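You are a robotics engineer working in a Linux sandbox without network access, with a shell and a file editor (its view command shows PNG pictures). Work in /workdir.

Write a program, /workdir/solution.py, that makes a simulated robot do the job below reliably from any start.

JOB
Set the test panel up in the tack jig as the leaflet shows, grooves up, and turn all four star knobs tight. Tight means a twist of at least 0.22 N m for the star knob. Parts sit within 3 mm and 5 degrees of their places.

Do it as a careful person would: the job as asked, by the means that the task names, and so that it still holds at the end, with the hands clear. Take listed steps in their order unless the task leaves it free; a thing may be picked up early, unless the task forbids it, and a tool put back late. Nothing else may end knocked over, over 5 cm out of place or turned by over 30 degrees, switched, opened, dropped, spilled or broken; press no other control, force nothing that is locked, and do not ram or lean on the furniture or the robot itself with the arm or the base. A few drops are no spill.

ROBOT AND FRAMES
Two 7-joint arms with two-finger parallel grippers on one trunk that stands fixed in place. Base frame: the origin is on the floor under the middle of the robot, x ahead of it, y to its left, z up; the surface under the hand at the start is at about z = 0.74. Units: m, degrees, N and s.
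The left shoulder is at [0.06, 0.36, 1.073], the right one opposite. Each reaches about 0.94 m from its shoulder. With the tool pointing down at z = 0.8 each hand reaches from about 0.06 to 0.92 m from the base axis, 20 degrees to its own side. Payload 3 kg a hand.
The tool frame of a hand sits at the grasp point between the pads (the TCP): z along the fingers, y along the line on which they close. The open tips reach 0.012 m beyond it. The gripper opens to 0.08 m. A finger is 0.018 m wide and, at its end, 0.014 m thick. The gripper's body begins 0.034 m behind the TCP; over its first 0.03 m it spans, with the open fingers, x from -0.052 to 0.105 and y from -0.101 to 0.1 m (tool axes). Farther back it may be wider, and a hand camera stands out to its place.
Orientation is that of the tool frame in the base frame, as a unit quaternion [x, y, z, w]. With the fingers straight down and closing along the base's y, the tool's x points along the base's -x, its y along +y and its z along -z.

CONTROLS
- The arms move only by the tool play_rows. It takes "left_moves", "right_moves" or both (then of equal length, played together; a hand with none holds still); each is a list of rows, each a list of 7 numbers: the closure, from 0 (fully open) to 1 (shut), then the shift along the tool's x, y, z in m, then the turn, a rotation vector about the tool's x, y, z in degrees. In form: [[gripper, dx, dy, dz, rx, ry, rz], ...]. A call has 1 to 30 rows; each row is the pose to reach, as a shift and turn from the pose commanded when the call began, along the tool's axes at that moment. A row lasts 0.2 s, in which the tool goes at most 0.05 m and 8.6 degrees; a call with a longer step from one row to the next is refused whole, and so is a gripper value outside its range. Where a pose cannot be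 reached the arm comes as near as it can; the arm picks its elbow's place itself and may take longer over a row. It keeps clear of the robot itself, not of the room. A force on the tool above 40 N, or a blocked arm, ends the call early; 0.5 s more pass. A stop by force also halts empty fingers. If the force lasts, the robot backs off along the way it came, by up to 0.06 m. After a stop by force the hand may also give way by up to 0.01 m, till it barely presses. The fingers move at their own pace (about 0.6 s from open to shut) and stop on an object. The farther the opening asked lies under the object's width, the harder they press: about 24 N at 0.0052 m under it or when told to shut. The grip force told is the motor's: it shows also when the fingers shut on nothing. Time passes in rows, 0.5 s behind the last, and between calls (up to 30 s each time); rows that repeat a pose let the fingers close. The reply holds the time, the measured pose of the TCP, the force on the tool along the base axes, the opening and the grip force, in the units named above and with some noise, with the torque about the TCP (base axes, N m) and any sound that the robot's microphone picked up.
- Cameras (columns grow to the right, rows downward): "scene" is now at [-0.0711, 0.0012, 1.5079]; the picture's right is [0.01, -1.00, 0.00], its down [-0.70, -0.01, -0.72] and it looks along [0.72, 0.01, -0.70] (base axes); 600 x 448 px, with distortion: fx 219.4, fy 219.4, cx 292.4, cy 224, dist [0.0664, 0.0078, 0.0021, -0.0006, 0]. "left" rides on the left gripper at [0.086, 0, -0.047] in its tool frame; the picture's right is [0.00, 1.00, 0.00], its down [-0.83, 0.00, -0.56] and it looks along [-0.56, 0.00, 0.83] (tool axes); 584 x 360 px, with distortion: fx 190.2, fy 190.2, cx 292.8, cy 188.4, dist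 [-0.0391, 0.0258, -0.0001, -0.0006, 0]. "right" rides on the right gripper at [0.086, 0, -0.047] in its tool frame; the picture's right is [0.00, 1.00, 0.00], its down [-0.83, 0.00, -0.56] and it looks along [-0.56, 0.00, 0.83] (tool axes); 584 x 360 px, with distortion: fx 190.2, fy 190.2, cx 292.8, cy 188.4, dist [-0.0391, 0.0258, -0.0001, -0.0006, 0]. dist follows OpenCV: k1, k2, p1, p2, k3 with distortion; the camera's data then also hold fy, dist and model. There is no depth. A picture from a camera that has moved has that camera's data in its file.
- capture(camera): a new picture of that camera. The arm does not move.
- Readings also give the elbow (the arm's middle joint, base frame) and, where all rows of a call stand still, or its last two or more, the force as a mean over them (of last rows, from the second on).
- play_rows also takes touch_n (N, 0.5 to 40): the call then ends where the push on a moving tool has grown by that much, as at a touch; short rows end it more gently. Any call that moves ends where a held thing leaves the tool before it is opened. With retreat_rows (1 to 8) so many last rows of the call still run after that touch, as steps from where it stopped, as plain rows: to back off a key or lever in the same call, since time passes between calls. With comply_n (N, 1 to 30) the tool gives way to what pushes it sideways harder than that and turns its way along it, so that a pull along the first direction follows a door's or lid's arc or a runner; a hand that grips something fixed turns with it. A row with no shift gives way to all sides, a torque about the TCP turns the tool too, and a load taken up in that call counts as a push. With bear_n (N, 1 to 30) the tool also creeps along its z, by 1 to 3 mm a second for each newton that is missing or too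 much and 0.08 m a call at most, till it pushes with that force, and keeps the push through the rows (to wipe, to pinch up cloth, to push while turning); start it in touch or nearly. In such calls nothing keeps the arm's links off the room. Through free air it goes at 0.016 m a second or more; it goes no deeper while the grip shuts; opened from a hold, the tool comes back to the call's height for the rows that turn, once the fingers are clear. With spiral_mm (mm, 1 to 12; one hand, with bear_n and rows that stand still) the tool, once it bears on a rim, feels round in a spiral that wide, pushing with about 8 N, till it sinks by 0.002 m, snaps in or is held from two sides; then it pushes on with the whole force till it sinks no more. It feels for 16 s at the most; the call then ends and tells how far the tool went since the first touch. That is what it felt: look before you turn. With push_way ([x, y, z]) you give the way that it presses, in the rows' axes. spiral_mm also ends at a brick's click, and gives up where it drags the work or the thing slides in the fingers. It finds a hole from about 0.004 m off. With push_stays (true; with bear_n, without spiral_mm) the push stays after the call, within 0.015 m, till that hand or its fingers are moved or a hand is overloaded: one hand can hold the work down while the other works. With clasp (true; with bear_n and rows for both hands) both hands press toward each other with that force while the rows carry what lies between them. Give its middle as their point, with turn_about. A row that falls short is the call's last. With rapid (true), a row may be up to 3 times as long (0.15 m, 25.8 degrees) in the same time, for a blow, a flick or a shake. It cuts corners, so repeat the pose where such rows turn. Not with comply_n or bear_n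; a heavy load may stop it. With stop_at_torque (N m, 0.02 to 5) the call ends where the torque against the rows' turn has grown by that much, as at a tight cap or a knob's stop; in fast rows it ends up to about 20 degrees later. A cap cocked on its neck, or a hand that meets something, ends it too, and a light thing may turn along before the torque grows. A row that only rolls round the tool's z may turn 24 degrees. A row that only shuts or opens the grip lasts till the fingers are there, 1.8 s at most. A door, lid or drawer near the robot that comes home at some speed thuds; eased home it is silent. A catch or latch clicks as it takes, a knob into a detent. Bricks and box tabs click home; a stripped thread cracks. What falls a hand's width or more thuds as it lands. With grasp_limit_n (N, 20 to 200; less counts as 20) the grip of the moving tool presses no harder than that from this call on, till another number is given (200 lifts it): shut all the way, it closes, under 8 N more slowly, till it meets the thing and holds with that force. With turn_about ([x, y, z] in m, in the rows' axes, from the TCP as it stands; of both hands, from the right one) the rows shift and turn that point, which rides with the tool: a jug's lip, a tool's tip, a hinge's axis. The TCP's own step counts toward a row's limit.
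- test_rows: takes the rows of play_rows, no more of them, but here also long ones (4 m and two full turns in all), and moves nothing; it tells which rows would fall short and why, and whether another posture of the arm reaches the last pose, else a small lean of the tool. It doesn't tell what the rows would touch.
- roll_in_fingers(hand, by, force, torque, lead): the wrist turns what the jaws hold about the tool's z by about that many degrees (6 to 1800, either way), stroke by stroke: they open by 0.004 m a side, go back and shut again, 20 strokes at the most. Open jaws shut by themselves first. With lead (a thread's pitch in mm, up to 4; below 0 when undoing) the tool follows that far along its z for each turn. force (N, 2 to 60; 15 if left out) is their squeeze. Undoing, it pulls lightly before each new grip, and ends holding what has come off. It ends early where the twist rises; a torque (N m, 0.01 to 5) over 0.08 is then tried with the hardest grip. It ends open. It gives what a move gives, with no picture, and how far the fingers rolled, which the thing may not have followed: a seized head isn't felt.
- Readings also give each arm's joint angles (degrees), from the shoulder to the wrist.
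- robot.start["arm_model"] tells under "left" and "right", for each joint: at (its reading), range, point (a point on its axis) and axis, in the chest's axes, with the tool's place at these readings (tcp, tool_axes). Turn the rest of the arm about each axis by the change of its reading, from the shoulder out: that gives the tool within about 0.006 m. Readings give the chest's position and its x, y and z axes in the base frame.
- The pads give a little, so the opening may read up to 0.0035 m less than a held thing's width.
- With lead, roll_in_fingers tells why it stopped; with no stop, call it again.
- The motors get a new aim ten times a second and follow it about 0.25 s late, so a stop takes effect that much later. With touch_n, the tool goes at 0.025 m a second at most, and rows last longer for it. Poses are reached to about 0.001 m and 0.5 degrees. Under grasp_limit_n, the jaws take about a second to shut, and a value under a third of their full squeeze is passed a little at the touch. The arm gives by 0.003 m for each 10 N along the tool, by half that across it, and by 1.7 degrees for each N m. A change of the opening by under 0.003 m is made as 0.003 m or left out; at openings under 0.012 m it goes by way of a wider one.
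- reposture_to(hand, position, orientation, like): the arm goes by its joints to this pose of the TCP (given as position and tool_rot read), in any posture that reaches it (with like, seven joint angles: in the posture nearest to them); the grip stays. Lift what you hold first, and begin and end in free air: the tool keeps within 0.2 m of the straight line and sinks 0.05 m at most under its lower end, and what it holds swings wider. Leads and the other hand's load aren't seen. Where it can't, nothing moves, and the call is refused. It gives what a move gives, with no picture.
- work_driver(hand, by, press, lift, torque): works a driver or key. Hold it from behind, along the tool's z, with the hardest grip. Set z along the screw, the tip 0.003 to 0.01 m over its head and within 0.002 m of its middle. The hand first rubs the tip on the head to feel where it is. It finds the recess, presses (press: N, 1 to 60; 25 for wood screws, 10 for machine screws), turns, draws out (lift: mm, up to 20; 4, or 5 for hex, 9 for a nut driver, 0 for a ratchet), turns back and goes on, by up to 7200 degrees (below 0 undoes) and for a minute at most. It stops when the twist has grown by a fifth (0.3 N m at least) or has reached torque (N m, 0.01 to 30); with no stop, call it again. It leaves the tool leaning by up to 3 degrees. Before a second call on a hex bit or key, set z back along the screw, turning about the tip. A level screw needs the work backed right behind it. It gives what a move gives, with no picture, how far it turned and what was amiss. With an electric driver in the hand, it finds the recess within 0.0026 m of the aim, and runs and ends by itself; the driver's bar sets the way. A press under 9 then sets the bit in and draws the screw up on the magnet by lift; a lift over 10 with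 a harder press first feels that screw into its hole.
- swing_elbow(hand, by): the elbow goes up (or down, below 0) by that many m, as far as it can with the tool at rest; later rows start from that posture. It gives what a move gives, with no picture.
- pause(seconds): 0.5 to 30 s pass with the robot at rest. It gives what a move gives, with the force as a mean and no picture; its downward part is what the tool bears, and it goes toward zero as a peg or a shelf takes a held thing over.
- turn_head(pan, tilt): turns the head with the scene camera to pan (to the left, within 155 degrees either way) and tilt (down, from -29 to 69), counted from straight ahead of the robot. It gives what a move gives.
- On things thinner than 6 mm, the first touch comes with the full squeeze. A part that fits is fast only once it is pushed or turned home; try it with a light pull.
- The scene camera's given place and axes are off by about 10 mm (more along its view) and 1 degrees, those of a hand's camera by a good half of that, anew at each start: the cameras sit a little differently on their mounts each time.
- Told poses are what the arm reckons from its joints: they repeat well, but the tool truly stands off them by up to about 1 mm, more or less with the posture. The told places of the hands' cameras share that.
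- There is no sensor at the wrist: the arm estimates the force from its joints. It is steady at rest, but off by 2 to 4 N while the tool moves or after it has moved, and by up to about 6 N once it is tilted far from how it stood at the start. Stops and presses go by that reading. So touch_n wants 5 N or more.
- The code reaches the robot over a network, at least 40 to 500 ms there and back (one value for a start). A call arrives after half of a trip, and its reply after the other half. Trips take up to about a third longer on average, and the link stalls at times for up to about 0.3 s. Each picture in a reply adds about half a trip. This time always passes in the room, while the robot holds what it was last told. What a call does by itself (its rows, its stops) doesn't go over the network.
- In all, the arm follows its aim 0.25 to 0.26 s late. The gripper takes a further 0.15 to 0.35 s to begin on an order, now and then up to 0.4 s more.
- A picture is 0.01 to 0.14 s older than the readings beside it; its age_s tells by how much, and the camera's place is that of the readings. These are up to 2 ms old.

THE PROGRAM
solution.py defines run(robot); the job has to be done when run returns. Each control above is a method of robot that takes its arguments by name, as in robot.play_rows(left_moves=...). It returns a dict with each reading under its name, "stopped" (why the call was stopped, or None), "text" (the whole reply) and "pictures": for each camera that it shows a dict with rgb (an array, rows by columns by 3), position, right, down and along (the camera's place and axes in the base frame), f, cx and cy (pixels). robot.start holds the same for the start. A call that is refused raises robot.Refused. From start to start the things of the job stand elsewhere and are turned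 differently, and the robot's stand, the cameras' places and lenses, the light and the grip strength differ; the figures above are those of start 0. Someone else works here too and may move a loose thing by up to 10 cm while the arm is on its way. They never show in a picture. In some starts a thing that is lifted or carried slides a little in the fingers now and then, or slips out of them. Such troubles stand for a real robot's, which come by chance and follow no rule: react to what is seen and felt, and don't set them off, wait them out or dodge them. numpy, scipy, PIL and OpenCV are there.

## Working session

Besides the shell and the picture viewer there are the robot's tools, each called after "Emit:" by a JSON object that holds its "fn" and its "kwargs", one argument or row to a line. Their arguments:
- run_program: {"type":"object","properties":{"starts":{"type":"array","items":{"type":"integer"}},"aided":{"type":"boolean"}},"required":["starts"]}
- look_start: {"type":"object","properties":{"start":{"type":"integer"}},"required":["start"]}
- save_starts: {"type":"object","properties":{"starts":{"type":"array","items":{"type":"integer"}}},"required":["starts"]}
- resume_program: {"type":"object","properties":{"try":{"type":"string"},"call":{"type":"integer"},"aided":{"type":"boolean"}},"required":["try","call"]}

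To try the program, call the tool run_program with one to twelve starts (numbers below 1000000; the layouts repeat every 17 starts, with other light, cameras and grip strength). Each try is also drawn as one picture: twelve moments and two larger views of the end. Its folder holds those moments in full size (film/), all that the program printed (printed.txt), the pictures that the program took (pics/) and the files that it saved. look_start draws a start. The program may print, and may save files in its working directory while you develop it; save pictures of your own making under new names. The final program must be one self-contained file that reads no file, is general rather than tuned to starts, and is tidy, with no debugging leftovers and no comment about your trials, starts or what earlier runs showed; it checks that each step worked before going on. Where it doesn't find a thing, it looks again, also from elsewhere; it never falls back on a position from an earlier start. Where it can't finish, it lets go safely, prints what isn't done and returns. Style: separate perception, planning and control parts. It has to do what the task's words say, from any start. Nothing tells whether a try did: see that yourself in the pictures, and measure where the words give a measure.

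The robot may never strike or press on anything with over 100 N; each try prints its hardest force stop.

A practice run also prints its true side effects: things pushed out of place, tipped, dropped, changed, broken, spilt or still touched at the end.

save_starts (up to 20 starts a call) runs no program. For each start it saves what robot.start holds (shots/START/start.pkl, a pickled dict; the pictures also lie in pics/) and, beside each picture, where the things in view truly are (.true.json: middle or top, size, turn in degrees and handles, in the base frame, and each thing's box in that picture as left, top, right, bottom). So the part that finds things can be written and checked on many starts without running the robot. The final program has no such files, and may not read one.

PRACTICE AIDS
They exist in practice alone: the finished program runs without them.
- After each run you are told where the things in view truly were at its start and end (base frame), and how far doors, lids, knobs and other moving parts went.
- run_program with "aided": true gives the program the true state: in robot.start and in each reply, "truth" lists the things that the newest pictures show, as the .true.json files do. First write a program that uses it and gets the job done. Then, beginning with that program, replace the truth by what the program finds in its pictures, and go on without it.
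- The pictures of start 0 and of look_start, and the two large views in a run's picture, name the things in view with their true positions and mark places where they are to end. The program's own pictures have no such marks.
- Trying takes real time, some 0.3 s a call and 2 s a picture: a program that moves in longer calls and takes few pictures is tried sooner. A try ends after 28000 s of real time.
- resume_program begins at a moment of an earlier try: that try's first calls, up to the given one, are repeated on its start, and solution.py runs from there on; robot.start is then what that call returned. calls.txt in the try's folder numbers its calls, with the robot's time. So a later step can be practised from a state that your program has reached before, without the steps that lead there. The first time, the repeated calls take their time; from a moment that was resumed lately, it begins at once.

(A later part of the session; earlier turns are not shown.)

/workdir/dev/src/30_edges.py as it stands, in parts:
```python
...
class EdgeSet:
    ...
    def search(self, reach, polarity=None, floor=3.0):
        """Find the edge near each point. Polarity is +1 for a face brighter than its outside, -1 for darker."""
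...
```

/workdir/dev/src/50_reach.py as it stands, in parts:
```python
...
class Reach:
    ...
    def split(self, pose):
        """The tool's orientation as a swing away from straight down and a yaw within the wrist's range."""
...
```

Emit:
{"fn": "run_program", "kwargs": {
  "starts": [1,2,3,4,5,6,7,8],
  "aided": true
}}

```text
start 1: the program ran to its end; ended at 405 s after 159 calls; force stops 0; side effects: none; picture: runs/014_start1/film.png
truly, at the start (base frame, m): stop pin middle [0.735, -0.222, 0.77], turned -81.0 degrees; stop pin middle [0.744, -0.273, 0.77], turned -81.0 degrees; stop pin middle [0.752, -0.324, 0.77], turned -81.0 degrees; stop pin middle [0.76, -0.376, 0.77], turned -81.0 degrees; backing bar middle [0.585, 0.33, 0.747], turned -96.0 degrees; sill plank middle [0.907, 0.375, 0.759], turned -103.0 degrees; clamp bar middle [0.832, -0.289, 0.746], turned -92.0 degrees; backing bar middle [0.633, 0.34, 0.747], turned -90.0 degrees; sill plank middle [0.691, 0.313, 0.759], turned 95.0 degrees; clamp bar middle [0.901, -0.299, 0.746], turned -80.0 degrees; middle plank middle [0.768, 0.3, 0.751], turned -88.0 degrees; run-off tab middle [0.605, -0.125, 0.758], turned -100.0 degrees; run-off tab middle [0.573, -0.201, 0.758], turned -106.0 degrees; run-off tab middle [0.623, -0.238, 0.758], turned -77.0 degrees; run-off tab middle [0.595, -0.362, 0.758], turned -97.0 degrees; star knob middle [0.572, -0.071, 0.753], turned 9.0 degrees
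truly, at the end (base frame, m): stop pin middle [0.735, -0.222, 0.77], turned -81.0 degrees; stop pin middle [0.744, -0.273, 0.77], turned -81.0 degrees; stop pin middle [0.752, -0.324, 0.77], turned -81.0 degrees; stop pin middle [0.76, -0.376, 0.77], turned -81.0 degrees; backing bar middle [0.782, 0.05, 0.767], turned 90.0 degrees; sill plank middle [0.907, 0.375, 0.759], turned -103.0 degrees; clamp bar middle [0.832, -0.289, 0.746], turned -92.0 degrees; backing bar middle [0.728, 0.05, 0.767], turned -90.0 degrees; sill plank middle [0.69, 0.312, 0.759], turned 95.0 degrees; clamp bar middle [0.901, -0.299, 0.746], turned -80.0 degrees; middle plank middle [0.748, 0.303, 0.751], turned -87.0 degrees; run-off tab middle [0.777, 0.146, 0.778], turned 90.0 degrees; run-off tab middle [0.733, 0.146, 0.778], turned 90.0 degrees; run-off tab middle [0.777, -0.046, 0.778], turned 90.0 degrees; run-off tab middle [0.733, -0.046, 0.778], turned -90.0 degrees; star knob middle [0.572, -0.071, 0.753], turned 9.0 degrees
Exception: lost

start 2: the program ran to its end; ended at 2339 s after 838 calls; force stops 3, the hardest at 44 N; side effects: none; picture: runs/014_start2/film.png
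truly, at the start (base frame, m): stop pin middle [0.765, -0.187, 0.77], turned -85.0 degrees; stop pin middle [0.77, -0.239, 0.77], turned -85.0 degrees; stop pin middle [0.774, -0.291, 0.77], turned -85.0 degrees; stop pin middle [0.778, -0.343, 0.77], turned -85.0 degrees; backing bar middle [0.583, 0.382, 0.747], turned -85.0 degrees; sill plank middle [0.931, 0.276, 0.759], turned -90.0 degrees; clamp bar middle [0.833, -0.241, 0.746], turned -91.0 degrees; backing bar middle [0.636, 0.269, 0.747], turned -100.0 degrees; sill plank middle [0.712, 0.32, 0.759], turned 92.0 degrees; clamp bar middle [0.881, -0.284, 0.746], turned -92.0 degrees; middle plank middle [0.82, 0.334, 0.751], turned -114.0 degrees; run-off tab middle [0.594, -0.13, 0.758], turned -102.0 degrees; run-off tab middle [0.575, -0.226, 0.758], turned -82.0 degrees; run-off tab middle [0.605, -0.298, 0.758], turned -101.0 degrees; run-off tab middle [0.735, -0.427, 0.758], turned -99.0 degrees; star knob middle [0.593, -0.054, 0.753], turned -26.0 degrees
truly, at the end (base frame, m): stop pin middle [0.661, 0.094, 0.785], turned 35.0 degrees; stop pin middle [0.671, 0.0, 0.768], turned 34.0 degrees; sill plank middle [0.803, 0.049, 0.794], turned -90.0 degrees; clamp bar middle [0.817, 0.05, 0.823], turned 90.0 degrees; sill plank middle [0.708, 0.05, 0.794], turned 90.0 degrees; clamp bar middle [0.694, 0.05, 0.819], turned -90.0 degrees; middle plank middle [0.755, 0.05, 0.786], turned -90.0 degrees; run-off tab middle [0.777, 0.146, 0.778], turned 90.0 degrees; run-off tab middle [0.733, 0.146, 0.778], turned 91.0 degrees; run-off tab middle [0.733, -0.046, 0.778], turned -90.0 degrees; run-off tab middle [0.777, -0.046, 0.778], turned 90.0 degrees; star knob middle [0.767, 0.134, 0.81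], turned 42.0 degrees; star knob middle [0.694, 0.15, 0.838], turned -76.0 degrees; star knob middle [0.816, -0.05, 0.837], turned 126.0 degrees; star knob middle [0.694, -0.05, 0.838], turned 0.0 degrees
done

start 3: the program ran to its end; ended at 345 s after 170 calls; force stops 1, the hardest at 40 N; side effects: none; picture: runs/014_start3/film.png
truly, at the start (base frame, m): stop pin middle [0.766, -0.166, 0.77], turned -98.0 degrees; stop pin middle [0.758, -0.217, 0.77], turned -98.0 degrees; stop pin middle [0.75, -0.268, 0.77], turned -98.0 degrees; stop pin middle [0.743, -0.32, 0.77], turned -98.0 degrees; backing bar middle [0.578, 0.382, 0.747], turned -91.0 degrees; sill plank middle [0.908, 0.366, 0.759], turned -71.0 degrees; clamp bar middle [0.837, -0.245, 0.746], turned -85.0 degrees; backing bar middle [0.626, 0.324, 0.747], turned -90.0 degrees; sill plank middle [0.684, 0.289, 0.759], turned 92.0 degrees; clamp bar middle [0.906, -0.254, 0.746], turned -81.0 degrees; middle plank middle [0.787, 0.326, 0.751], turned -94.0 degrees; run-off tab middle [0.606, -0.169, 0.758], turned -94.0 degrees; run-off tab middle [0.617, -0.237, 0.758], turned -105.0 degrees; run-off tab middle [0.605, -0.308, 0.758], turned -66.0 degrees; run-off tab middle [0.713, -0.413, 0.758], turned -66.0 degrees; star knob middle [0.661, -0.158, 0.753], turned 6.0 degrees
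truly, at the end (base frame, m): stop pin middle [0.766, -0.166, 0.77], turned -98.0 degrees; stop pin middle [0.758, -0.217, 0.77], turned -98.0 degrees; stop pin middle [0.75, -0.268, 0.77], turned -98.0 degrees; stop pin middle [0.743, -0.32, 0.77], turned -98.0 degrees; sill plank middle [0.979, 0.418, 0.759], turned -65.0 degrees; clamp bar middle [0.837, -0.245, 0.746], turned -85.0 degrees; sill plank middle [0.708, 0.05, 0.794], turned 90.0 degrees; clamp bar middle [0.906, -0.254, 0.746], turned -81.0 degrees; middle plank middle [0.756, 0.05, 0.786], turned -90.0 degrees; run-off tab middle [0.777, 0.145, 0.778], turned -90.0 degrees; run-off tab middle [0.733, 0.146, 0.778], turned 89.0 degrees; run-off tab middle [0.733, -0.046, 0.778], turned -90.0 degrees; run-off tab middle [0.777, -0.046, 0.778], turned 91.0 degrees; star knob middle [0.661, -0.158, 0.753], turned 6.0 degrees; star knob middle [0.681, -0.223, 0.753], turned 4.0 degrees; star knob middle [0.676, -0.291, 0.753], turned 7.0 degrees
<run_path>.Setback: found no way to fit the far sill plank

start 4: the program ran to its end; ended at 309 s after 127 calls; force stops 0; side effects: none; picture: runs/014_start4/film.png
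truly, at the start (base frame, m): stop pin middle [0.746, -0.221, 0.77], turned -79.0 degrees; stop pin middle [0.756, -0.272, 0.77], turned -79.0 degrees; stop pin middle [0.766, -0.323, 0.77], turned -79.0 degrees; stop pin middle [0.776, -0.374, 0.77], turned -79.0 degrees; backing bar middle [0.588, 0.227, 0.747], turned -81.0 degrees; sill plank middle [0.91, 0.359, 0.759], turned -65.0 degrees; clamp bar middle [0.833, -0.274, 0.746], turned -87.0 degrees; backing bar middle [0.639, 0.363, 0.747], turned -91.0 degrees; sill plank middle [0.702, 0.331, 0.759], turned 99.0 degrees; clamp bar middle [0.884, -0.275, 0.746], turned -89.0 degrees; middle plank middle [0.789, 0.38, 0.751], turned -87.0 degrees; run-off tab middle [0.577, -0.099, 0.758], turned -124.0 degrees; run-off tab middle [0.569, -0.157, 0.758], turned -99.0 degrees; run-off tab middle [0.578, -0.222, 0.758], turned -78.0 degrees; run-off tab middle [0.583, -0.33, 0.758], turned -68.0 degrees; star knob middle [0.69, -0.138, 0.753], turned -16.0 degrees
truly, at the end (base frame, m): stop pin middle [0.746, -0.221, 0.77], turned -79.0 degrees; stop pin middle [0.756, -0.272, 0.77], turned -79.0 degrees; stop pin middle [0.766, -0.323, 0.77], turned -79.0 degrees; stop pin middle [0.776, -0.374, 0.77], turned -79.0 degrees; backing bar middle [0.782, 0.05, 0.767], turned 90.0 degrees; sill plank middle [0.91, 0.359, 0.759], turned -65.0 degrees; clamp bar middle [0.833, -0.274, 0.746], turned -87.0 degrees; backing bar middle [0.727, 0.05, 0.767], turned -90.0 degrees; sill plank middle [0.702, 0.331, 0.759], turned 99.0 degrees; clamp bar middle [0.884, -0.275, 0.746], turned -89.0 degrees; middle plank middle [0.789, 0.38, 0.751], turned -87.0 degrees; run-off tab middle [0.733, 0.145, 0.778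], turned -90.0 degrees; run-off tab middle [0.777, -0.046, 0.778], turned 90.0 degrees; run-off tab middle [0.777, 0.145, 0.778], turned -89.0 degrees; run-off tab middle [0.604, -0.252, 0.758], turned -70.0 degrees; star knob middle [0.69, -0.138, 0.753], turned -16.0 degrees
<run_path>.Setback: found no way to fit the near right run-off tab

start 5: the program ran to its end; ended at 707 s after 281 calls; force stops 4, the hardest at 44 N; side effects: none; picture: runs/014_start5/film.png
truly, at the start (base frame, m): stop pin middle [0.763, -0.164, 0.77], turned -97.0 degrees; stop pin middle [0.756, -0.216, 0.77], turned -97.0 degrees; stop pin middle [0.75, -0.267, 0.77], turned -97.0 degrees; stop pin middle [0.743, -0.319, 0.77], turned -97.0 degrees; backing bar middle [0.574, 0.374, 0.747], turned -80.0 degrees; sill plank middle [0.883, 0.335, 0.759], turned -81.0 degrees; clamp bar middle [0.841, -0.236, 0.746], turned -87.0 degrees; backing bar middle [0.64, 0.369, 0.747], turned -96.0 degrees; sill plank middle [0.703, 0.34, 0.759], turned 91.0 degrees; clamp bar middle [0.913, -0.196, 0.746], turned -101.0 degrees; middle plank middle [0.783, 0.291, 0.751], turned -97.0 degrees; run-off tab middle [0.614, -0.168, 0.758], turned -74.0 degrees; run-off tab middle [0.62, -0.233, 0.758], turned -101.0 degrees; run-off tab middle [0.622, -0.285, 0.758], turned -101.0 degrees; run-off tab middle [0.692, -0.424, 0.758], turned -60.0 degrees; star knob middle [0.595, -0.108, 0.753], turned 19.0 degrees
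truly, at the end (base frame, m): stop pin middle [0.671, 0.1, 0.768], turned 15.0 degrees; stop pin middle [0.685, 0.216, 0.765], turned -135.0 degrees; stop pin middle [0.923, 0.096, 0.751], turned 83.0 degrees; stop pin middle [0.68, 0.104, 0.819], turned 29.0 degrees; sill plank middle [0.807, 0.048, 0.794], turned -93.0 degrees; clamp bar middle [0.841, -0.236, 0.746], turned -87.0 degrees; sill plank middle [0.713, 0.05, 0.794], turned 87.0 degrees; clamp bar middle [0.913, -0.196, 0.746], turned -101.0 degrees; middle plank middle [0.76, 0.05, 0.786], turned 87.0 degrees; run-off tab middle [0.777, 0.146, 0.778], turned -90.0 degrees; run-off tab middle [0.733, 0.146, 0.779], turned 90.0 degrees; run-off tab middle [0.733, -0.046, 0.778], turned -90.0 degrees; run-off tab middle [0.777, -0.046, 0.779], turned 90.0 degrees; star knob middle [0.595, -0.108, 0.753], turned 19.0 degrees; star knob middle [0.672, -0.172, 0.753], turned -11.0 degrees; star knob middle [0.673, -0.229, 0.753], turned 0.0 degrees
<run_path>.Setback: found no way to fit the far right stop pin

start 6: the program ran to its end; ended at 786 s after 351 calls; force stops 1, the hardest at 40 N; side effects: none; picture: runs/014_start6/film.png
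truly, at the start (base frame, m): stop pin middle [0.73, -0.201, 0.77], turned -89.0 degrees; stop pin middle [0.731, -0.253, 0.77], turned -89.0 degrees; stop pin middle [0.732, -0.305, 0.77], turned -89.0 degrees; stop pin middle [0.732, -0.357, 0.77], turned -89.0 degrees; backing bar middle [0.578, 0.357, 0.747], turned -99.0 degrees; sill plank middle [0.894, 0.337, 0.759], turned -87.0 degrees; clamp bar middle [0.813, -0.282, 0.746], turned -86.0 degrees; backing bar middle [0.643, 0.375, 0.747], turned -95.0 degrees; sill plank middle [0.7, 0.336, 0.759], turned 89.0 degrees; clamp bar middle [0.917, -0.218, 0.746], turned -76.0 degrees; middle plank middle [0.801, 0.37, 0.751], turned -105.0 degrees; run-off tab middle [0.575, -0.058, 0.758], turned -93.0 degrees; run-off tab middle [0.736, -0.144, 0.758], turned -86.0 degrees; run-off tab middle [0.591, -0.203, 0.758], turned -97.0 degrees; run-off tab middle [0.578, -0.382, 0.758], turned -103.0 degrees; star knob middle [0.593, -0.114, 0.753], turned -5.0 degrees
truly, at the end (base frame, m): stop pin middle [0.563, 0.107, 0.751], turned -89.0 degrees; stop pin middle [0.935, 0.101, 0.751], turned -74.0 degrees; stop pin middle [0.67, 0.1, 0.768], turned 33.0 degrees; stop pin middle [0.839, 0.0, 0.768], turned 34.0 degrees; sill plank middle [0.797, 0.049, 0.797], turned -86.0 degrees; clamp bar middle [0.813, -0.282, 0.746], turned -86.0 degrees; backing bar middle [0.728, 0.05, 0.767], turned -90.0 degrees; sill plank middle [0.608, 0.04, 0.759], turned 83.0 degrees; clamp bar middle [0.917, -0.218, 0.746], turned -76.0 degrees; middle plank middle [0.747, 0.05, 0.787], turned -87.0 degrees; run-off tab middle [0.733, 0.146, 0.778], turned -90.0 degrees; run-off tab middle [0.733, -0.046, 0.779], turned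 -90.0 degrees; run-off tab middle [0.777, 0.146, 0.779], turned -90.0 degrees; run-off tab middle [0.777, -0.047, 0.779], turned 90.0 degrees; star knob middle [0.593, -0.114, 0.753], turned -5.0 degrees; star knob middle [0.663, -0.227, 0.753], turned 18.0 degrees
<run_path>.Setback: found no way to fit the near right stop pin

start 7: the program ran to its end; ended at 320 s after 144 calls; force stops 0; side effects: none; picture: runs/014_start7/film.png
truly, at the start (base frame, m): stop pin middle [0.743, -0.161, 0.77], turned -85.0 degrees; stop pin middle [0.748, -0.213, 0.77], turned -85.0 degrees; stop pin middle [0.753, -0.265, 0.77], turned -85.0 degrees; stop pin middle [0.758, -0.317, 0.77], turned -85.0 degrees; backing bar middle [0.586, 0.31, 0.747], turned -96.0 degrees; sill plank middle [0.921, 0.27, 0.759], turned -86.0 degrees; clamp bar middle [0.829, -0.267, 0.746], turned -91.0 degrees; backing bar middle [0.642, 0.316, 0.747], turned -95.0 degrees; sill plank middle [0.711, 0.339, 0.759], turned 86.0 degrees; clamp bar middle [0.89, -0.145, 0.746], turned -95.0 degrees; middle plank middle [0.806, 0.362, 0.751], turned -99.0 degrees; run-off tab middle [0.576, -0.145, 0.758], turned -114.0 degrees; run-off tab middle [0.624, -0.218, 0.758], turned -95.0 degrees; run-off tab middle [0.577, -0.278, 0.758], turned -55.0 degrees; run-off tab middle [0.583, -0.375, 0.758], turned -87.0 degrees; star knob middle [0.594, -0.047, 0.753], turned -28.0 degrees
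truly, at the end (base frame, m): stop pin middle [0.743, -0.161, 0.77], turned -85.0 degrees; stop pin middle [0.748, -0.213, 0.77], turned -85.0 degrees; stop pin middle [0.753, -0.265, 0.77], turned -85.0 degrees; stop pin middle [0.758, -0.317, 0.77], turned -85.0 degrees; backing bar middle [0.782, 0.05, 0.767], turned 90.0 degrees; sill plank middle [0.921, 0.27, 0.759], turned -86.0 degrees; clamp bar middle [0.829, -0.267, 0.746], turned -91.0 degrees; backing bar middle [0.728, 0.05, 0.767], turned -90.0 degrees; sill plank middle [0.711, 0.339, 0.759], turned 86.0 degrees; clamp bar middle [0.89, -0.145, 0.746], turned -95.0 degrees; middle plank middle [0.806, 0.362, 0.751], turned -99.0 degrees; run-off tab middle [0.613, -0.089, 0.758], turned -123.0 degrees; run-off tab middle [0.777, 0.146, 0.778], turned -90.0 degrees; run-off tab middle [0.733, 0.146, 0.778], turned -90.0 degrees; run-off tab middle [0.777, -0.046, 0.778], turned 90.0 degrees; star knob middle [0.594, -0.047, 0.753], turned -28.0 degrees
<run_path>.Setback: found no way to fit the near right run-off tab

start 8: the program ran to its end; ended at 114 s after 47 calls; force stops 0; side effects: none; picture: runs/014_start8/film.png
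truly, at the start (base frame, m): stop pin middle [0.76, -0.2, 0.77], turned -94.0 degrees; stop pin middle [0.756, -0.252, 0.77], turned -94.0 degrees; stop pin middle [0.753, -0.304, 0.77], turned -94.0 degrees; stop pin middle [0.75, -0.356, 0.77], turned -94.0 degrees; backing bar middle [0.56, 0.3, 0.747], turned -92.0 degrees; sill plank middle [0.925, 0.267, 0.759], turned -90.0 degrees; clamp bar middle [0.817, -0.24, 0.746], turned -90.0 degrees; backing bar middle [0.617, 0.292, 0.747], turned -86.0 degrees; sill plank middle [0.687, 0.365, 0.759], turned 84.0 degrees; clamp bar middle [0.915, -0.234, 0.746], turned -81.0 degrees; middle plank middle [0.815, 0.376, 0.751], turned -99.0 degrees; run-off tab middle [0.59, -0.038, 0.758], turned -92.0 degrees; run-off tab middle [0.585, -0.24, 0.758], turned -58.0 degrees; run-off tab middle [0.61, -0.294, 0.758], turned -91.0 degrees; run-off tab middle [0.616, -0.41, 0.758], turned -80.0 degrees; star knob middle [0.64, -0.153, 0.753], turned 15.0 degrees
truly, at the end (base frame, m): stop pin middle [0.76, -0.2, 0.77], turned -94.0 degrees; stop pin middle [0.756, -0.252, 0.77], turned -94.0 degrees; stop pin middle [0.753, -0.304, 0.77], turned -94.0 degrees; stop pin middle [0.75, -0.356, 0.77], turned -94.0 degrees; backing bar middle [0.783, 0.046, 0.77], turned 90.0 degrees; sill plank middle [0.925, 0.267, 0.759], turned -90.0 degrees; clamp bar middle [0.817, -0.24, 0.746], turned -90.0 degrees; backing bar middle [0.617, 0.292, 0.747], turned -86.0 degrees; sill plank middle [0.687, 0.365, 0.759], turned 84.0 degrees; clamp bar middle [0.915, -0.234, 0.746], turned -81.0 degrees; middle plank middle [0.815, 0.376, 0.751], turned -99.0 degrees; run-off tab middle [0.59, -0.038, 0.758], turned -92.0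 degrees; run-off tab middle [0.585, -0.24, 0.758], turned -58.0 degrees; run-off tab middle [0.61, -0.294, 0.758], turned -91.0 degrees; run-off tab middle [0.616, -0.41, 0.758], turned -80.0 degrees; star knob middle [0.64, -0.153, 0.753], turned 15.0 degrees
Exception: lost
```

```bash
cd /workdir/runs; cat > ../dev/nv.sh <<'E'
#!/bin/bash
# nv.sh RUN from to : notes, compact
f=$(ls -d /workdir/runs/$1*|head -1)
awk -v a=${2:-0} -v b=${3:-99999} '{n=substr($1,2)+0; if($1~/^\[/&&n>=a&&n<=b)print}' $f/notes.txt | sed 's/, /,/g; s/\.0\b//g; s/-0\b\([],]\)/0\1/g; s/  */ /g; s/ tilt 0//; s/ open.*//' | cut -c1-${4:-150}
E
cat > ../dev/tv.sh <<'E'
#!/bin/bash
f=$(ls -d /workdir/runs/$1*|head -1)
awk -v a=${2:-0} -v b=${3:-99999} '{n=substr($1,2)+0; if(n>=a&&n<=b)print}' $f/trace.txt | sed "s/, /,/g; s/play_rows //; s/'push_way': [^]]*\]//; s/ T=[^]]*\]//; s/ j4=.* stop=/ /; s/None \[\]//; s/stopped in row//; s/the force on the tool changed.*/touch/; s/{} //; s/ hand)/)/" | cut -c1-${4:-190}
E
chmod +x ../dev/*.sh; ../dev/nv.sh 014_start8; ../dev/tv.sh 014_start8 38; echo; ../dev/nv.sh 014_start1 135;  ../dev/tv.sh 014_start1 148
```

```text
[34] jig {'left': '[754.3,49.1,760.4] [0,0,-0.3]','right': '[755.4,48.9,760] [0,0,-0.4]'} 20
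[34] snapshot 0
[34] backing bar far left 0.4 [0,1.1,16.5] lean 16
[37] sight 0.55 [0,0.8,0] [0,0,0.2] true [0,1.2,-0.7] yaw -0.1
[42] lifted [1.4,-0.3,0] [-0.1,0.2,0.3] 0.59/175 true [-0.2,2.7,-0.2] yaw -0.2
[44] LOST backing bar [782,49,791.3] stopped in row 13 (left hand): the held thing left the tool; the commanded pose is now the measured one
[47] truth [([0.783,0.046,0.77],2,[0.76,0.78]),([0.617,0.292,0.747],0,[0.74,0.755])]
[47] Traceback (most recent call last):
[38] t=93.1 left n=4 p=[560.2,297.8,796.9] F=[-0.6,2.1,-0.9] open=0.0342 grip=0.0 
[39] t=95.8 left n=8 {'touch_n': 12} p=[560.3,298.4,756.6] F=[0.3,-0.8,1.3] open=0.0342 grip=0.1 
[40] t=97.3 left n=2 p=[560.2,298.4,756.7] F=[-0.1,-0.6,0.8] open=0.0177 grip=35.4 
[41] t=99.4 left n=7 p=[560.3,297.7,776.5] F=[1.1,0.6,-3.0] open=0.0177 grip=34.8 
[43] t=106.4 left n=29 p=[735.5,100.6,867.9] F=[0.6,1.8,-2.1] open=0.0177 grip=35.2 
[44] t=109.8 left n=14 p=[782.0,49.0,791.3] F=[-1.6,0.7,2.7] open=0.0 grip=25.8  13 (left): the held thing left the tool; the commanded pose is now the measured one []
[45] t=111.5 left n=2 p=[782.0,48.9,791.3] F=[-1.7,0.5,2.0] open=0.06 grip=0.0 
[46] t=113.9 left n=8 p=[782.3,49.2,871.4] F=[0.6,-1.1,1.4] open=0.06 grip=0.2 

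[135] sight 0.81 [-0.2,0.5,0] [0,0,-0.1] true [0.3,0.5,0.1] yaw 0.5
[140] lifted [-1.5,0,-0.1] [-0.1,1.1,0] 0.93/103 true [0.2,0.1,0.8] yaw -0.5
[142] vision [-1.4,0,-0.1] [-0.1,1.3,0] 0.86/97 jig [-0.2,0.5,0.2] [0,0,0] true [0.3,0.2,1] yaw -0.1 tilt 1
[144] lower 0 0 [0.6,-0.1,-0.1] [0.7 0.5 3.8]
[147] end 0.64 true [0,0,-0.5] yaw 0
[147] snapshot 2
[147] middle plank left 0.9 [0,0.8,15.9] lean 10
[150] sight 0.67 [-0.1,0,0] [0,0,0] true [-0.6,0.9,0.6] yaw -0.1
[155] lifted [-1,-0.3,-0.9] [-0.1,0.2,-0.1] 0.87/267 true [-0.1,1.8,0.8] yaw -0
[156] LOST middle plank [768.9,296.9,876.8] stopped in row 6 (left hand): the held thing left the tool; the commanded pose is now the measured one
[159] truth [([0.748,0.303,0.751],0,[0.74,0.762])]
[159] Traceback (most recent call last):
[148] t=381.6 right n=22 p=[418.0,-559.4,978.3] F=[0.5,-1.1,-0.8] open=0.0799 grip=0.1 
[149] t=386.9 left n=20 p=[768.7,299.6,840.2] F=[-3.1,0.0,-1.0] open=0.0601 grip=0.1 
[151] t=389.4 left n=4 p=[768.0,299.4,795.5] F=[-3.2,1.8,0.3] open=0.0601 grip=0.0 
[152] t=392.3 left n=8 {'touch_n': 12} p=[768.4,299.8,755.0] F=[-1.7,1.3,0.3] open=0.0601 grip=0.1 
[153] t=394.3 left n=2 p=[768.4,299.8,755.2] F=[-2.0,1.5,0.4] open=0.0536 grip=24.9 
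[154] t=396.6 left n=7 p=[768.5,299.5,775.5] F=[-2.6,-1.7,-4.1] open=0.0536 grip=24.8 
[156] t=399.6 left n=28 p=[768.9,296.9,876.8] F=[-1.8,0.7,-3.1] open=0.0 grip=17.4  6 (left): the held thing left the tool; the commanded pose is now the measured one []
[157] t=401.5 left n=2 p=[769.0,296.8,876.7] F=[-1.7,0.6,-2.8] open=0.0605 grip=0.2 
[158] t=404.0 left n=8 p=[768.4,296.8,957.0] F=[-0.6,-0.2,-1.9] open=0.0605 grip=0.1 
```

```bash
cd /workdir/runs; ../dev/nv.sh 014_start4 108; echo; ../dev/nv.sh 014_start7 125; echo; ../dev/nv.sh 014_start3 150;  ../dev/tv.sh 014_start3 157
```

```text
[110] setback the grip missed the run-off tab
[110] run-off tab far right right 0.1 [0.6,0,35.4] lean 10
[112] sight 0 [0,0,0] [0,0,0] true [20.2,77.8,-0.1] yaw -1.7
[112] setback the run-off tab isn't where it was
[112] run-off tab far right right 0.1 [0.6,0,35.4] lean 10
[114] sight 0.78 [-0.5,0.6,0] [0,0,0.2] true [-0.4,-0.6,-0.1] yaw -0.1
[119] lifted [-1.7,0.1,0] [-0.1,0.7,0.1] 0.95/105 true [0.2,-0.9,0.9] yaw -0.1
[122] vision [-1.6,0.2,0] [0,0.8,0] 0.86/87 jig [0.4,-0.1,0] [0,0,0] true [-1.3,0.3,1.1] yaw 0.4
[124] lower 0 0 [0,-0.4,0.3] [-1. -0.6 4. ]
[127] end 0.75 true [0,0,-0.5] yaw 0
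[127] Traceback (most recent call last):

[127] end 0.73 true [0,0,-0.5] yaw 0
[127] run-off tab far right right 0.1 [0.6,0,35.4] lean 10
[130] sight 0.81 [0.8,0.2,0] [0,0,-0.1] true [-0.8,-0.6,-0.1] yaw -0
[135] lifted [-1.6,0.2,-0.6] [-0.1,1.1,0] 0.89/101 true [-1.1,0,0.4] yaw -0.2
[138] vision [-1.6,0.2,-0.5] [0,1.3,0] 0.84/88 jig [-0.3,0.2,0.3] [0,0,0.1] true [0.7,-0.2,0.9] yaw 0.3
[140] lower 0 0 [0.1,-0.1,2.4] [ 0.1 -1.3 0.2]
[141] spiral [-1.4,-1,-0.9] [ 0.3 -0.4 0.5] ): it sank and bears again,or i
[144] end 0.78 true [0,0,-0.5] yaw 0
[144] Traceback (most recent call last):

[152] lifted [0.4,-0.1,-0.8] [0,-0.2,0.2] 0.81/150 true [-0.8,0.4,0.8] yaw 0.3
[154] vision [0.4,-0.1,-0.8] [0,-0.2,0.2] 0.85/150 jig [0.1,-0.3,0.1] [0,0,0.1] true [-0.4,0.4,1.2] yaw 0.2
[156] lower 0 0 [-0.6,-0.5,0.8] [-0.9 -1.3 3.8]
[158] slide [0.4,-0.3,0.6] [-1.4 -0.1 3.8]
[161] end 0.93 true [0.5,0,0] yaw 0
[161] drag sill plank [909.3,364.6,739.2] [[0,0,0],[-91,-30.7,0]] lean 30
[163] sight 0.74 [-0.2,1.2,0] [0,0,0] true [-0.7,0.3,0.8] yaw 0.3
[167] sill plank far left 1.6 [14,1.4,38.5] lean 22
[170] sight 0 [0.3,-0.6,0] [0,0,-1.2] true [133.5,73.4,0.8] yaw 7.6
[170] setback the sill plank isn't where it was
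[170] Traceback (most recent call last):
[157] t=314.3 left n=10 p=[694.1,48.5,812.1] F=[-0.8,-0.5,-1.3] open=0.0218 grip=28.1 
[158] t=315.7 left n=4 {'touch_n': 7} p=[694.3,48.3,812.1] F=[-1.4,-0.1,3.8] open=0.0218 grip=27.8 
[159] t=317.7 left n=2 p=[694.0,48.4,812.2] F=[-0.9,-0.5,1.7] open=0.0269 grip=0.0 
[160] t=319.9 left n=8 p=[695.0,48.6,869.6] F=[-1.3,-0.2,0.4] open=0.0269 grip=0.0 
[162] t=325.2 left n=20 p=[924.7,369.4,840.4] F=[-0.3,-1.3,0.5] open=0.0599 grip=0.0 
[164] t=326.8 left n=4 p=[924.0,370.2,798.6] F=[-0.4,-0.4,0.5] open=0.0599 grip=0.1 
[165] t=328.9 left n=8 {'touch_n': 6} p=[923.9,370.6,786.3] F=[0.9,-0.2,1.3] open=0.0599 grip=0.1 
[166] t=332.4 left n=17 {'bear_n': 18,} p=[860.0,350.1,755.3] F=[-0.5,-1.2,1.2] open=0.0599 grip=0.1  15 (left): the force on the tool passed its limit at 40 N (the readings are from after t
[167] t=333.9 left n=5 p=[860.2,350.6,804.8] F=[-1.2,-0.9,0.4] open=0.0599 grip=0.1 
[168] t=339.5 left n=24 p=[859.7,350.1,841.1] F=[-0.7,0.2,1.2] open=0.0378 grip=0.0 
[169] t=344.9 left n=24 p=[858.7,351.0,863.0] F=[-0.8,0.1,0.6] open=0.0378 grip=0.1 
```

```bash
cd /workdir/runs; ../dev/nv.sh 014_start5 125 215 | grep -v "lifted"; echo; ../dev/nv.sh 014_start6 130 230| grep -v "lifted"
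```

```text
[125] end 0.74 true [0,0,-0.5] yaw 0
[125] snapshot 2
[125] middle plank left 0.5 [0,0.8,15.9] lean 10
[128] sight 0.65 [-0.4,-0.4,0] [0,0,0] true [0.3,1,1.1] yaw 0.1
[136] vision [-0.3,0.1,-1] [0,-0.3,0.2] 0.70/267 jig [0.2,-0.2,0.3] [0,0,0.1] true [-0.3,0.2,0.9] yaw -0.1
[138] lower 0 0 [0.6,-0.2,0.6] [2.7 0.7 3.5]
[141] end 0.58 true [1,0,0] yaw 0
[141] snapshot 3
[141] sill plank near left 0 [14,0.6,37.4] lean 10
[143] sight 0.69 [0.1,-0.2,0] [0,0,0] true [0.2,0.5,1.1] yaw -0.2
[150] vision [-0.2,0,-0.8] [0,0,-0.1] 0.77/149 jig [0,0.1,0] [0,0,0.1] true [0.4,0.2,1.6] yaw -0.2
[152] lower 0 0 [-1,0.1,0.5] [0.2 1.5 2.4]
[154] slide [-0.3,0.4,0.5] [ 1.9 0.8 -2.7]
[157] end 0.74 true [0.5,0,0] yaw 0
[157] drag sill plank [882.8,334.5,738.9] [[0,0,0],[-59.3,-9.2,0]] lean 24
[159] sight 0.74 [-0.4,0,0] [0,0,0.1] true [0.6,0.6,1.1] yaw 0.1
[163] sill plank far left 1.4 [14,1.4,38.5] lean 22
[166] sight 0.66 [-2.7,0.7,0] [0,0,0.1] true [0,0.9,1.1] yaw -0
[173] vision [0.2,0,-0.6] [-0.3,0.4,0] 0.88/138 jig [-0.2,0,0.2] [0,0,0.1] true [-0.2,0.4,0.7] yaw 0.1
[175] lower 0 0 [2,0.1,-0.1] [ 1.1 -0.8 0.9]
[177] slide [0.3,0,0.3] [ 2.6 -1.1 0.2]
[180] end 0.6 true [0.5,0,0] yaw 0
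[180] snapshot 4
[180] relay stop pin right [670.2,99.8,742.9]
[183] sight 0.65 [-0.3,-0.1,0] [0,0,-0.3] true [0,0,1.6] yaw -1.9
[192] stop pin far left left 9.9 [0.5,0,56.1] lean 8
[196] sight 0.49 [-2.1,0.1,0] [0,0,0] true [-1.8,0.8,-0.4] yaw -3
[199] setback the fingers met something beside the stop pin
[199] relay stop pin right [670.2,99.8,742.9]
[203] sight 0.66 [0.4,0.2,0] [0,0,0.5] true [-0.2,-0.6,1.6] yaw -4.8
[214] relay stop pin right [670.2,-0.2,742.9]

[135] vision [-2.1,0.1,0.4] [0,1,0.1] 0.89/70 jig [0.2,0.2,0.3] [0,0,0] true [1.5,-0.7,1.1] yaw 0.3
[137] lower 0 0 [-0.2,0.5,4.8] [-0.2 0. 1.5]
[138] spiral [-1.6,-0.9,1.3] [0.8 1.3 1.4] ): it sank and bears again,or i
[141] end 0.76 true [0,0,-0.5] yaw 0
[141] snapshot 2
[141] middle plank left 0.1 [0,0.8,15.9] lean 10
[144] sight 0.71 [0.7,0,0] [0,0,-0.2] true [0.6,0.1,0.8] yaw -0.3
[151] vision [0.4,0.4,-1.3] [0,0.5,0] 0.91/226 jig [0.1,-0.2,0.4] [0,0,0] true [0.6,-0.2,1] yaw 0.1
[153] lower 0 0 [0,0,2.6] [ 1.2 -0.6 -3. ]
[154] firm [0.6,-0.7,2.2] [1.2 0.3 4. ]
[157] lower 0 1.3 [0.7,1.3,2.6] [ 0.2 -0.2 -2.6]
[158] firm [-0.1,1.1,2.5] [0.5 1. 5.1]
[161] lower 0 -1.3 [-0.2,-1.5,2.5] [ 0.3 0.1 -2.8]
[162] firm [0.4,-1.8,2.3] [-2.3 2. 4.9]
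[165] lower 1.3 0 [1.7,-0.5,2.5] [ 0.2 -0.1 -3.5]
[166] firm [1.6,-0.2,2.4] [ 0.4 -0.1 5.3]
[169] lower -1.3 0 [-1.5,0.4,2.4] [ 1.8 -0.5 -2.1]
[170] firm [-0.8,-0.2,2.4] [0.9 0.9 5.5]
[173] lower 0 2.6 [-0.6,2.5,10.5] [ 0.8 0. -3.2]
[174] firm [0.9,1.6,2.4] [-1.4 -0.3 5.2]
[177] lower 0 -2.6 [0.7,-3.3,13.7] [ 0.1 0.1 -1. ]
[178] firm [1.2,-3,13.5] [ 0.3 -0.5 -1.6]
[179] ALL BLOCKED
[182] end 0.35 true [0,-2,13] yaw 0 tilt 6
[182] snapshot 3
[182] sill plank near left 0 [14,0.6,37.4] lean 10
[184] sight 0.76 [0.4,0.7,0] [0,0,0] true [0.7,0.7,0.8] yaw 0.1
[191] vision [0.6,0.4,0.5] [0,-2.8,0.1] 0.79/135 jig [0.2,-0.4,0.2] [0,0,0.1] true [1.2,0.7,-5.3] yaw 0.3
[193] lower 0 0 [-1.5,1.5,15.2] [ 1.1 0. -1.9]
[194] firm [-1.3,-0.5,15.6] [ 0.2 -2. -2.1]
[197] lower 0 1.3 [-1.8,1.5,15.3] [ 0.6 -0.4 -3.3]
[198] firm [-0.8,1.8,15.1] [ 1.3 0.3 -3.8]
[201] lower 0 -1.3 [-2,-1.4,15.8] [ 1.3 -0.4 -2.6]
[202] firm [-1.5,-1.7,15.5] [ 0.7 -0.2 -2.3]
[205] lower 1.3 0 [-0.4,0,15.3] [ 0.8 0.2 -4.1]
[206] firm [0.1,0,15.5] [ 0.8 1. -3.4]
[209] lower -1.3 0 [-2.6,0.1,15.4] [ 0.7 0. -4.7]
[210] firm [-2.5,0,15.3] [ 0.9 0.8 -2.9]
[213] lower 0 2.6 [-1.8,1.8,5.9] [ 0.8 -1.5 -4.2]
[214] firm [-1.8,1.5,4.3] [-2.6 -2.5 5.8]
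[217] lower 0 -2.6 [-1.6,-1.5,4.7] [ 0.6 0.8 -3.1]
[218] firm [-0.9,-1.5,4.1] [-2.7 6.3 8.1]
[219] ALL BLOCKED
[221] slide [-0.1,-1.5,4.3] [-0.5 3.6 -2.5]
[224] end 0.83 true [-0.5,-2,0] yaw 0
[224] drag sill plank [894.9,337.1,739.2] [[0,0,0],[-71.9,-3.5,0]] lean 24
[226] sight 0.78 [-1.9,0.4,0] [0,0,-0.2] true [1,-0.4,0.8] yaw 0.4
[230] sill plank far left 1.5 [14,1.4,38.5] lean 22
```

```bash
cd /workdir/runs; ../dev/nv.sh 014_start2 185 470 130 | grep -v "lifted\|twist\|snapshot" | head -120; grep -c . 014_start2/notes.txt; ../dev/tv.sh 014_start2 | grep "limit" | cut -c1-120
```

```text
[187] sight 0.73 [-0.1,-0.3,0] [0,0,0.1] true [-1.2,0.3,0.5] yaw 0.2
[197] stop pin far left left 9.8 [0.5,0,56.1] lean 8
[202] sight 0.65 [-1.2,1,0] [0,0,0] true [-1.6,1.1,-1.5] yaw -0
[210] vision [-1.3,-0.3,0.3] [0.1,-0.6,0] 0.55/64 jig [0,-0.6,0.2] [0,0,-0.1] true [-2.5,0.9,-2.5] yaw 0
[212] lower 0 0 [0.6,0.6,-1.5] [-0.1 2. -1.5]
[215] end 0.55 true [0.5,0,-1.5] yaw 0
[215] stop pin near left right 1.5 [0.5,0,48.1] lean 8
[219] sight 0.66 [0,-0.3,0] [0,0,-0.3] true [-0.4,0,0.5] yaw 1.2
[228] vision [3.5,0,0.5] [0,0.2,0] 0.36/25 jig [-0.4,-0.1,0] [0,0,0.1] true [-0.6,-0.1,-3.4] yaw -1.2
[230] lower 0 0 [0.6,-0.2,19.2] [2.4 0.3 0.4]
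[231] spiral [2.3,1.5,17.8] [ 1.9 -1.6 6.1] 
[234] lower 0 1.3 [-0.1,1.7,18.5] [ 1.9 -0.4 0.8]
[235] spiral [-2.4,2.9,18.1] [ 2.8 -1.7 6.3] 
[238] lower 0 -1.3 [-0.5,-1.2,17.9] [ 1.5 -0.4 -0.4]
[239] spiral [-0.1,1.6,16.9] [0.6 0.2 7. ] 
[242] lower 1.3 0 [1.8,0.2,16.7] [ 2.3 0.6 -0.4]
[243] spiral [0.3,1.3,16] [ 1.2 -1.7 8.2] 
[246] lower -1.3 0 [-2.5,0.9,16.6] [1.8 0.1 0.5]
[247] spiral [-0.2,-0.3,16.3] [1.6 1.3 6.1] 
[250] lower 0 2.6 [0.2,2.5,16.4] [ 1.5 0.1 -0.6]
[251] spiral [-0.9,-0.3,15.8] [4.8 0.7 7.3] 
[254] lower 0 -2.6 [-1,-2.1,16.3] [3.6 0.3 1.4]
[255] spiral [-1.3,-2.8,15.6] [4.5 8. 3.6] 
[256] ALL BLOCKED
[259] end 0.07 true [-9.5,-6,15.5] yaw -1
[259] stop pin far right right 9 [-1.1,0,57.6] lean 24
[261] sight 0.61 [-0.1,-0.1,0] [0,0,0] true [-0.5,-0.4,0.5] yaw -6.4
[270] vision [-1.3,0.2,0.1] [0,0,0] 0.68/59 jig [0,-0.4,0.2] [0,0,0] true [-0.8,-0.2,0] yaw -6.2
[272] lower 0 0 [-0.6,-0.4,-0.2] [ 2.3 0.9 -1. ]
[275] end 0.57 true [-0.5,0,-1.5] yaw -5
[275] stop pin near right right 1.5 [0.5,0,48.1] lean 8
[277] sight 0.66 [0.1,-0.2,0] [0,0,-0.2] true [-0.5,-0.2,0.5] yaw -1.8
[286] vision [-1,0.3,-0.2] [0,0,0] 0.84/25 jig [-0.3,-0.1,0] [0,0,-0.1] true [0.2,-0.3,0.9] yaw -1.9
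[288] lower 0 0 [0,0.1,-1.8] [2.2 0.8 0.7]
[291] end 0 true [0.5,0,-1.5] yaw -2
[291] relay clamp bar right [570.6,140,740]
[294] sight 0.98 [0.1,0.1,0] [0,0,0] true [-0.2,-0.1,0] yaw 0
[304] clamp bar far left 0.8 [0,1.9,16.8] lean 28
[307] sight 0.96 [0.4,-0.6,0] [0,0,0.1] true [0,0.3,0] yaw -0.1
[314] vision [-0.5,-0.4,0] [0,0,0.1] 1.00/82 jig [-0.3,-0.1,0.1] [0,0,0] true [-0.2,1.5,-0.1] yaw 0.1
[316] lower 0 0 [0.1,-0.1,11.1] [ 1.2 -4.4 -2.6]
[317] firm [-0.2,-0.1,11.1] [ 1.7 -5.5 -3. ]
[318] spiral [0.1,1,-0.6] [ 1. -2.7 1.5] : it sank and bears again,or is
[321] end 0.92 true [0.5,0,0] yaw 0
[321] drag clamp bar [881.7,-283.2,740] [[0.9,30,0],[-35.1,31,0]] lean 24
[325] sight 0.82 [0,-0.6,0] [0,0,0] true [-0.6,-0.2,0] yaw -0.4
[329] clamp bar near right 1.8 [0,11.7,16.5] lean 22
[332] sight 0.98 [4.3,1,0] [0,0,0.3] true [-0.7,-0.1,0] yaw 0.4
[332] setback the clamp bar isn't where it was
[332] clamp bar near right 1.2 [0,1.7,16.5] lean 22
[334] sight 0.98 [0.3,-0.1,0] [0,0,0] true [-0.4,-0.2,0] yaw 0.4
[341] vision [-0.7,0.1,-0.2] [0,0.5,0] 0.99/74 jig [0.4,-0.1,0] [0,0,0.1] true [-0.5,-0.4,0] yaw -0.2
[343] lower 0 0 [0.1,-0.3,0.3] [0.4 2.9 2.4]
[346] end 0.94 true [0.5,0,0] yaw 0
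[346] star knob far left left 0.3 [0,0,25] lean 0
[349] sight 0.81 [2.1,-0.6,0] [0,0,0.8] true [-2,0.8,0] yaw -29.5
[356] vision [0,-0.2,-0.4] [0.2,-0.1,0] 0.44/111 jig [0.1,0.3,0.2] [0,0,0.1] true [-1.4,1.4,0.3] yaw 29.8
[358] lower 0 0 [0.2,-1.3,-0.6] [ 0.9 -2.8 -0.2]
[359] spiral [0.1,-1.3,-0.8] [ 4.8 -2.5 -0.4] : the force on the tool passed i
[360] roll 160 the grip shut on nothing [-5.8,0.1,1.4]
[362] roll 160 the jaws are shut,and hold nothing [-0.3,0.2,-0.4]
[364] roll 160 the jaws are shut,and hold nothing [-0.3,0.3,-1.5]
[366] roll 160 the jaws are shut,and hold nothing [-0.3,-0.8,-0.5]
[368] roll 160 the jaws are shut,and hold nothing [0.7,0.4,-0.3]
[370] roll 160 the jaws are shut,and hold nothing [-0.3,0.2,-0.4]
[373] pull 5.9 [-0.1 -0.2 -1.2] 0
[377] end 0 true [-49.5,-16,-28] yaw 12 tilt 180
[377] star knob near left right 0.6 [-0.5,0,26.1] lean -8
[380] sight 0.73 [0.7,-0.1,0] [0,0,-0.7] true [104.4,345,57] yaw -23.7 tilt 180
[387] vision [-0.9,0.2,-0.1] [-0.1,0.4,0] 0.60/105 jig [0.2,0.2,0] [0,0,0] true [72.8,-16.9,-41.9] yaw 11.9 tilt 180
[389] lower 0 0 [-0.2,0,0.7] [1.4 0.2 0.8]
[390] spiral [-0.3,0,0.7] [1.3 1.2 0.8] ): it sank and bears again,or i
[391] roll 1030 None [-0.3,1,-3.4]
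[393] roll 1800 None [-0.4,-0.8,-5.8]
[396] pull -0.3 [ 1.3 -0.8 0.4] 0.0339
[400] end 0.69 true [73.5,-16,-28] yaw 12 tilt 180
[400] star knob far right right 0.8 [-0.5,0,26.1] lean -8
[402] sight 0.73 [0.4,-0.4,0] [0,0,0.8] true [65.8,440.7,57] yaw 6.5 tilt 180
[409] vision [-1.2,0,-0.1] [-0.1,0.6,0] 0.55/104 jig [0,-0.1,0] [0,0,-0.1] true [-51,183.6,-44] yaw 11.6 tilt 180
[411] lower 0 0 [0,-0.2,0.5] [1.3 0.7 1.1]
[412] spiral [0.1,-0.2,0.3] [-2.2 -1.6 0.3] ): the force on the tool passed 
[413] roll 980 None [0.5,1.3,-1.7]
[415] roll 1800 None [-0.3,-0.2,-3.4]
[418] pull 0 [-2. -0.7 -0.1] 0.0339
[422] end 0.74 true [-49.5,184,-28] yaw 12 tilt 180
[422] star knob near right right 0 [0,0,25] lean 0
[424] sight 0.64 [0.4,-0.2,0] [0,0,0.1] true [-42.3,540.8,57] yaw 6.8 tilt 180
[431] vision [-0.7,0.1,-0.3] [-0.1,0.5,-0.1] 0.52/112 jig [0.1,0.1,0.1] [0,0,0.1] true [73.5,183.9,-43.4] yaw 11.7 tilt 180
[433] lower 0 0 [0,0.5,0] [-0.7 2.4 4.5]
[434] spiral [0,0.5,0] [0.4 1.7 1.2] ): it sank and bears again,or i
[435] roll 1050 None [-0.8,-0.7,-3]
[437] roll 1800 None [-1.1,-1.7,-7]
[440] pull -0.2 [-0.1 -0.1 0.3] 0.0339
[444] end 0.72 true [73.5,184,-28] yaw 12 tilt 180
[447] tighten far left left 0 true [-53.5,-9.9,-28.3] yaw 9.5 tilt 180
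[461] roll 0 the jaws are shut,and hold nothing [0,0,0]
[463] roll 0 the jaws are shut,and hold nothing [0,0,0]
[465] roll 0 the jaws are shut,and hold nothing [0,0,0]
[467] roll 0 the jaws are shut,and hold nothing [0,0,0]
[469] roll 0 the jaws are shut,and hold nothing [0,0,0]
402
[272] t=733.6 right n=6 {'touch_n': 7} p=[840.3,-0.2,811.1] F=[2.3,0.9,-1.0] open=0.0207 grip=44.3  6 (right): the force
[359] t=955.0 left n=3 {'bear_n': 8,'spiral_mm': 3,} p=[817.3,148.6,857.1] F=[4.8,-2.5,-0.4] open=0.0339 grip=44.0  3 (l
[412] t=1220.0 right n=3 {'bear_n': 8,'spiral_mm': 3,} p=[816.5,-49.8,858.5] F=[-2.2,-1.6,0.3] open=0.0339 grip=43.6  3 
```

```bash
cd /workdir/runs; for k in 1 2 3 4 5 6 7 8; do echo "== $k $(grep -o 'grip=[0-9.]*' 014_start$k/trace.txt | cut -c6- | sort -n | tail -8 | head -1) carries $(grep -c lifted 014_start$k/notes.txt)"; python3 - <<E
import re
last=''
for l in open('014_start$k/notes.txt'):
    if re.match(r'\[\d+\] [a-z]',l) and 'setback' not in l and 'snap' not in l: last=l[:40].strip()
    m=re.search(r'(lifted|vision).*true \[(.*?)\] yaw (\S+) tilt (\d+)',l)
    if m:
        v=[float(x) for x in m.group(2).split(',')]
        if (abs(v[2])>2 or max(abs(v[0]),abs(v[1]))>3 or int(m.group(4))>1) and max(map(abs,v))<30: print('  ',last,'|',l[:6],m.group(1),v,m.group(3),m.group(4))
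E
done; ../dev/tv.sh 014_start2 357 360 150; grep "^\[3\(59\|60\)\]" 014_start2/trace.txt | grep -o "j4.*j7=[^ ]*"; ../dev/nv.sh 014_start4 96 110;  ../dev/tv.sh 014_start4 103 110 130; ../dev/nv.sh 014_start7 | grep -B2 -A1 setback | head -12;  ../dev/nv.sh 014_start2 520 | grep -A4 "tighten near left" | head -24
```

```text
== 1 25.3 carries 7
   [73] run-off tab far left left 0.1 [0.6, | [83]   vision [0.2, 1.4, -2.9] 0.1 1
== 2 44.5 carries 21
   [197] stop pin far left left 9.8 [0.5, 0 | [210]  vision [-2.5, 0.9, -2.5] 0.0 0
   [215] stop pin near left right 1.5 [0.5, | [228]  vision [-0.6, -0.1, -3.4] -1.2 0
== 3 28.3 carries 8
== 4 30.2 carries 5
== 5 44.5 carries 14
   [226] stop pin far left left 9.5 [0.5, 0 | [239]  vision [-4.2, 0.5, 5.2] -2.0 12
   [244] stop pin near left right 5.4 [1.1, | [257]  vision [0.2, -0.7, 4.4] 7.3 2
== 6 44.5 carries 14
   [182] sill plank near left 0.0 [14.0, 0. | [191]  vision [1.2, 0.7, -5.3] 0.3 0
   [299] stop pin far left left 9.9 [0.5, 0 | [312]  vision [-3.7, -0.6, 3.6] -1.0 12
== 7 25.4 carries 6
== 8 0.1 carries 1
[357] t=940.6 left n=2 p=[817.6,149.5,864.1] F=[-0.1,-2.0,-0.2] open=0.0339 grip=43.4 
[358] t=942.5 left n=5 {'touch_n': 7} p=[817.4,148.6,857.3] F=[0.9,-2.8,-0.2] open=0.0339 grip=43.5  5 (left): touch
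[359] t=955.0 left n=3 {'bear_n': 8,'spiral_mm': 3,} p=[817.3,148.6,857.1] F=[4.8,-2.5,-0.4] open=0.0339 grip=44.0  3 (left): the force on the tool pa
[360] t=981.6 roll_in_fingers left n=0 {'hand': 'left','by': 1800.0,'force': 15,'torque': 0.35,'lead': 1.25} p=[811.5,148.7,858.5] F=[-0.2,-1.8,0.9] o
j4=55.3 j7=-45.1
j4=59.0 j7=-25.8
[97] vision [-1.4,-0.6,-0.4] [0.2,0.9,-0.1] 0.74/74 jig [0.2,-0.1,0.2] [0,0,0] true [0.3,-0.4,0.3] yaw 0.1
[99] lower 0 0 [0.3,0.4,-0.5] [-1.5 -1.3 6.4]
[102] end 0.62 true [0,-1,-0.5] yaw 0
[102] run-off tab far right right 0.1 [0.6,0,35.4] lean 10
[105] sight 0.91 [-0.2,0.4,0] [0,0,0] true [-0.8,-0.2,-0.1] yaw 0.3
[110] setback the grip missed the run-off tab
[110] run-off tab far right right 0.1 [0.6,0,35.4] lean 10
[103] t=258.8 left n=20 p=[420.2,560.5,978.4] F=[0.8,-1.5,1.1] open=0.0795 grip=0.1 
[104] t=262.9 right n=14 p=[584.1,-329.6,859.3] F=[0.0,-1.4,-1.3] open=0.0459 grip=0.1 
[106] t=265.3 right n=4 p=[583.8,-329.5,815.2] F=[0.7,-0.9,-0.3] open=0.0459 grip=0.1 
[107] t=268.2 right n=8 {'touch_n': 12} p=[584.5,-329.4,774.4] F=[1.7,-2.3,0.2] open=0.0459 grip=0.1 
[108] t=270.1 right n=2 p=[584.5,-329.5,774.5] F=[1.8,-2.3,0.2] open=0.0 grip=21.9 
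[109] t=271.8 right n=2 p=[584.5,-329.5,774.5] F=[1.8,-2.3,0.3] open=0.0459 grip=0.0 
[110] t=273.9 right n=6 p=[584.1,-329.6,859.9] F=[0.6,0.5,-1.6] open=0.0459 grip=0.0 
[74] run-off tab far left left 0.1 [0.6,0,35.4] lean 10
[76] sight 0.96 [-0.8,-0.5,0] [0,0,-0.1] true [0.1,-1,-0.1] yaw -0.3
[81] setback the grip missed the run-off tab
[81] run-off tab far left left 0.1 [0.6,0,35.4] lean 10
[83] sight 0 [0.3,0,0] [0,0,0.1] true [36.9,55.1,-0.1] yaw -9.3
[83] setback the run-off tab isn't where it was
[83] run-off tab far left left 0.6 [1.5,0,39.4] lean 20
[591] tighten near left left 0.63 true [71.8,-13.8,-28.3] yaw 14 tilt 180
[594] twist -0.01 0.0339
[595] twist 0.02 0.0339
[596] twist 0.03 0.0339
[597] twist 0.05 0.0339
--
[686] tighten near left left 0.6 true [72.2,-15.3,-28.3] yaw 26.9 tilt 180
[689] twist 0.37 0.0339
[690] twist 0.88 0.0339
[694] tighten far left left 0 true [-44.2,-22.3,-28.3] yaw 10 tilt 180
[697] twist -0.05 0
```

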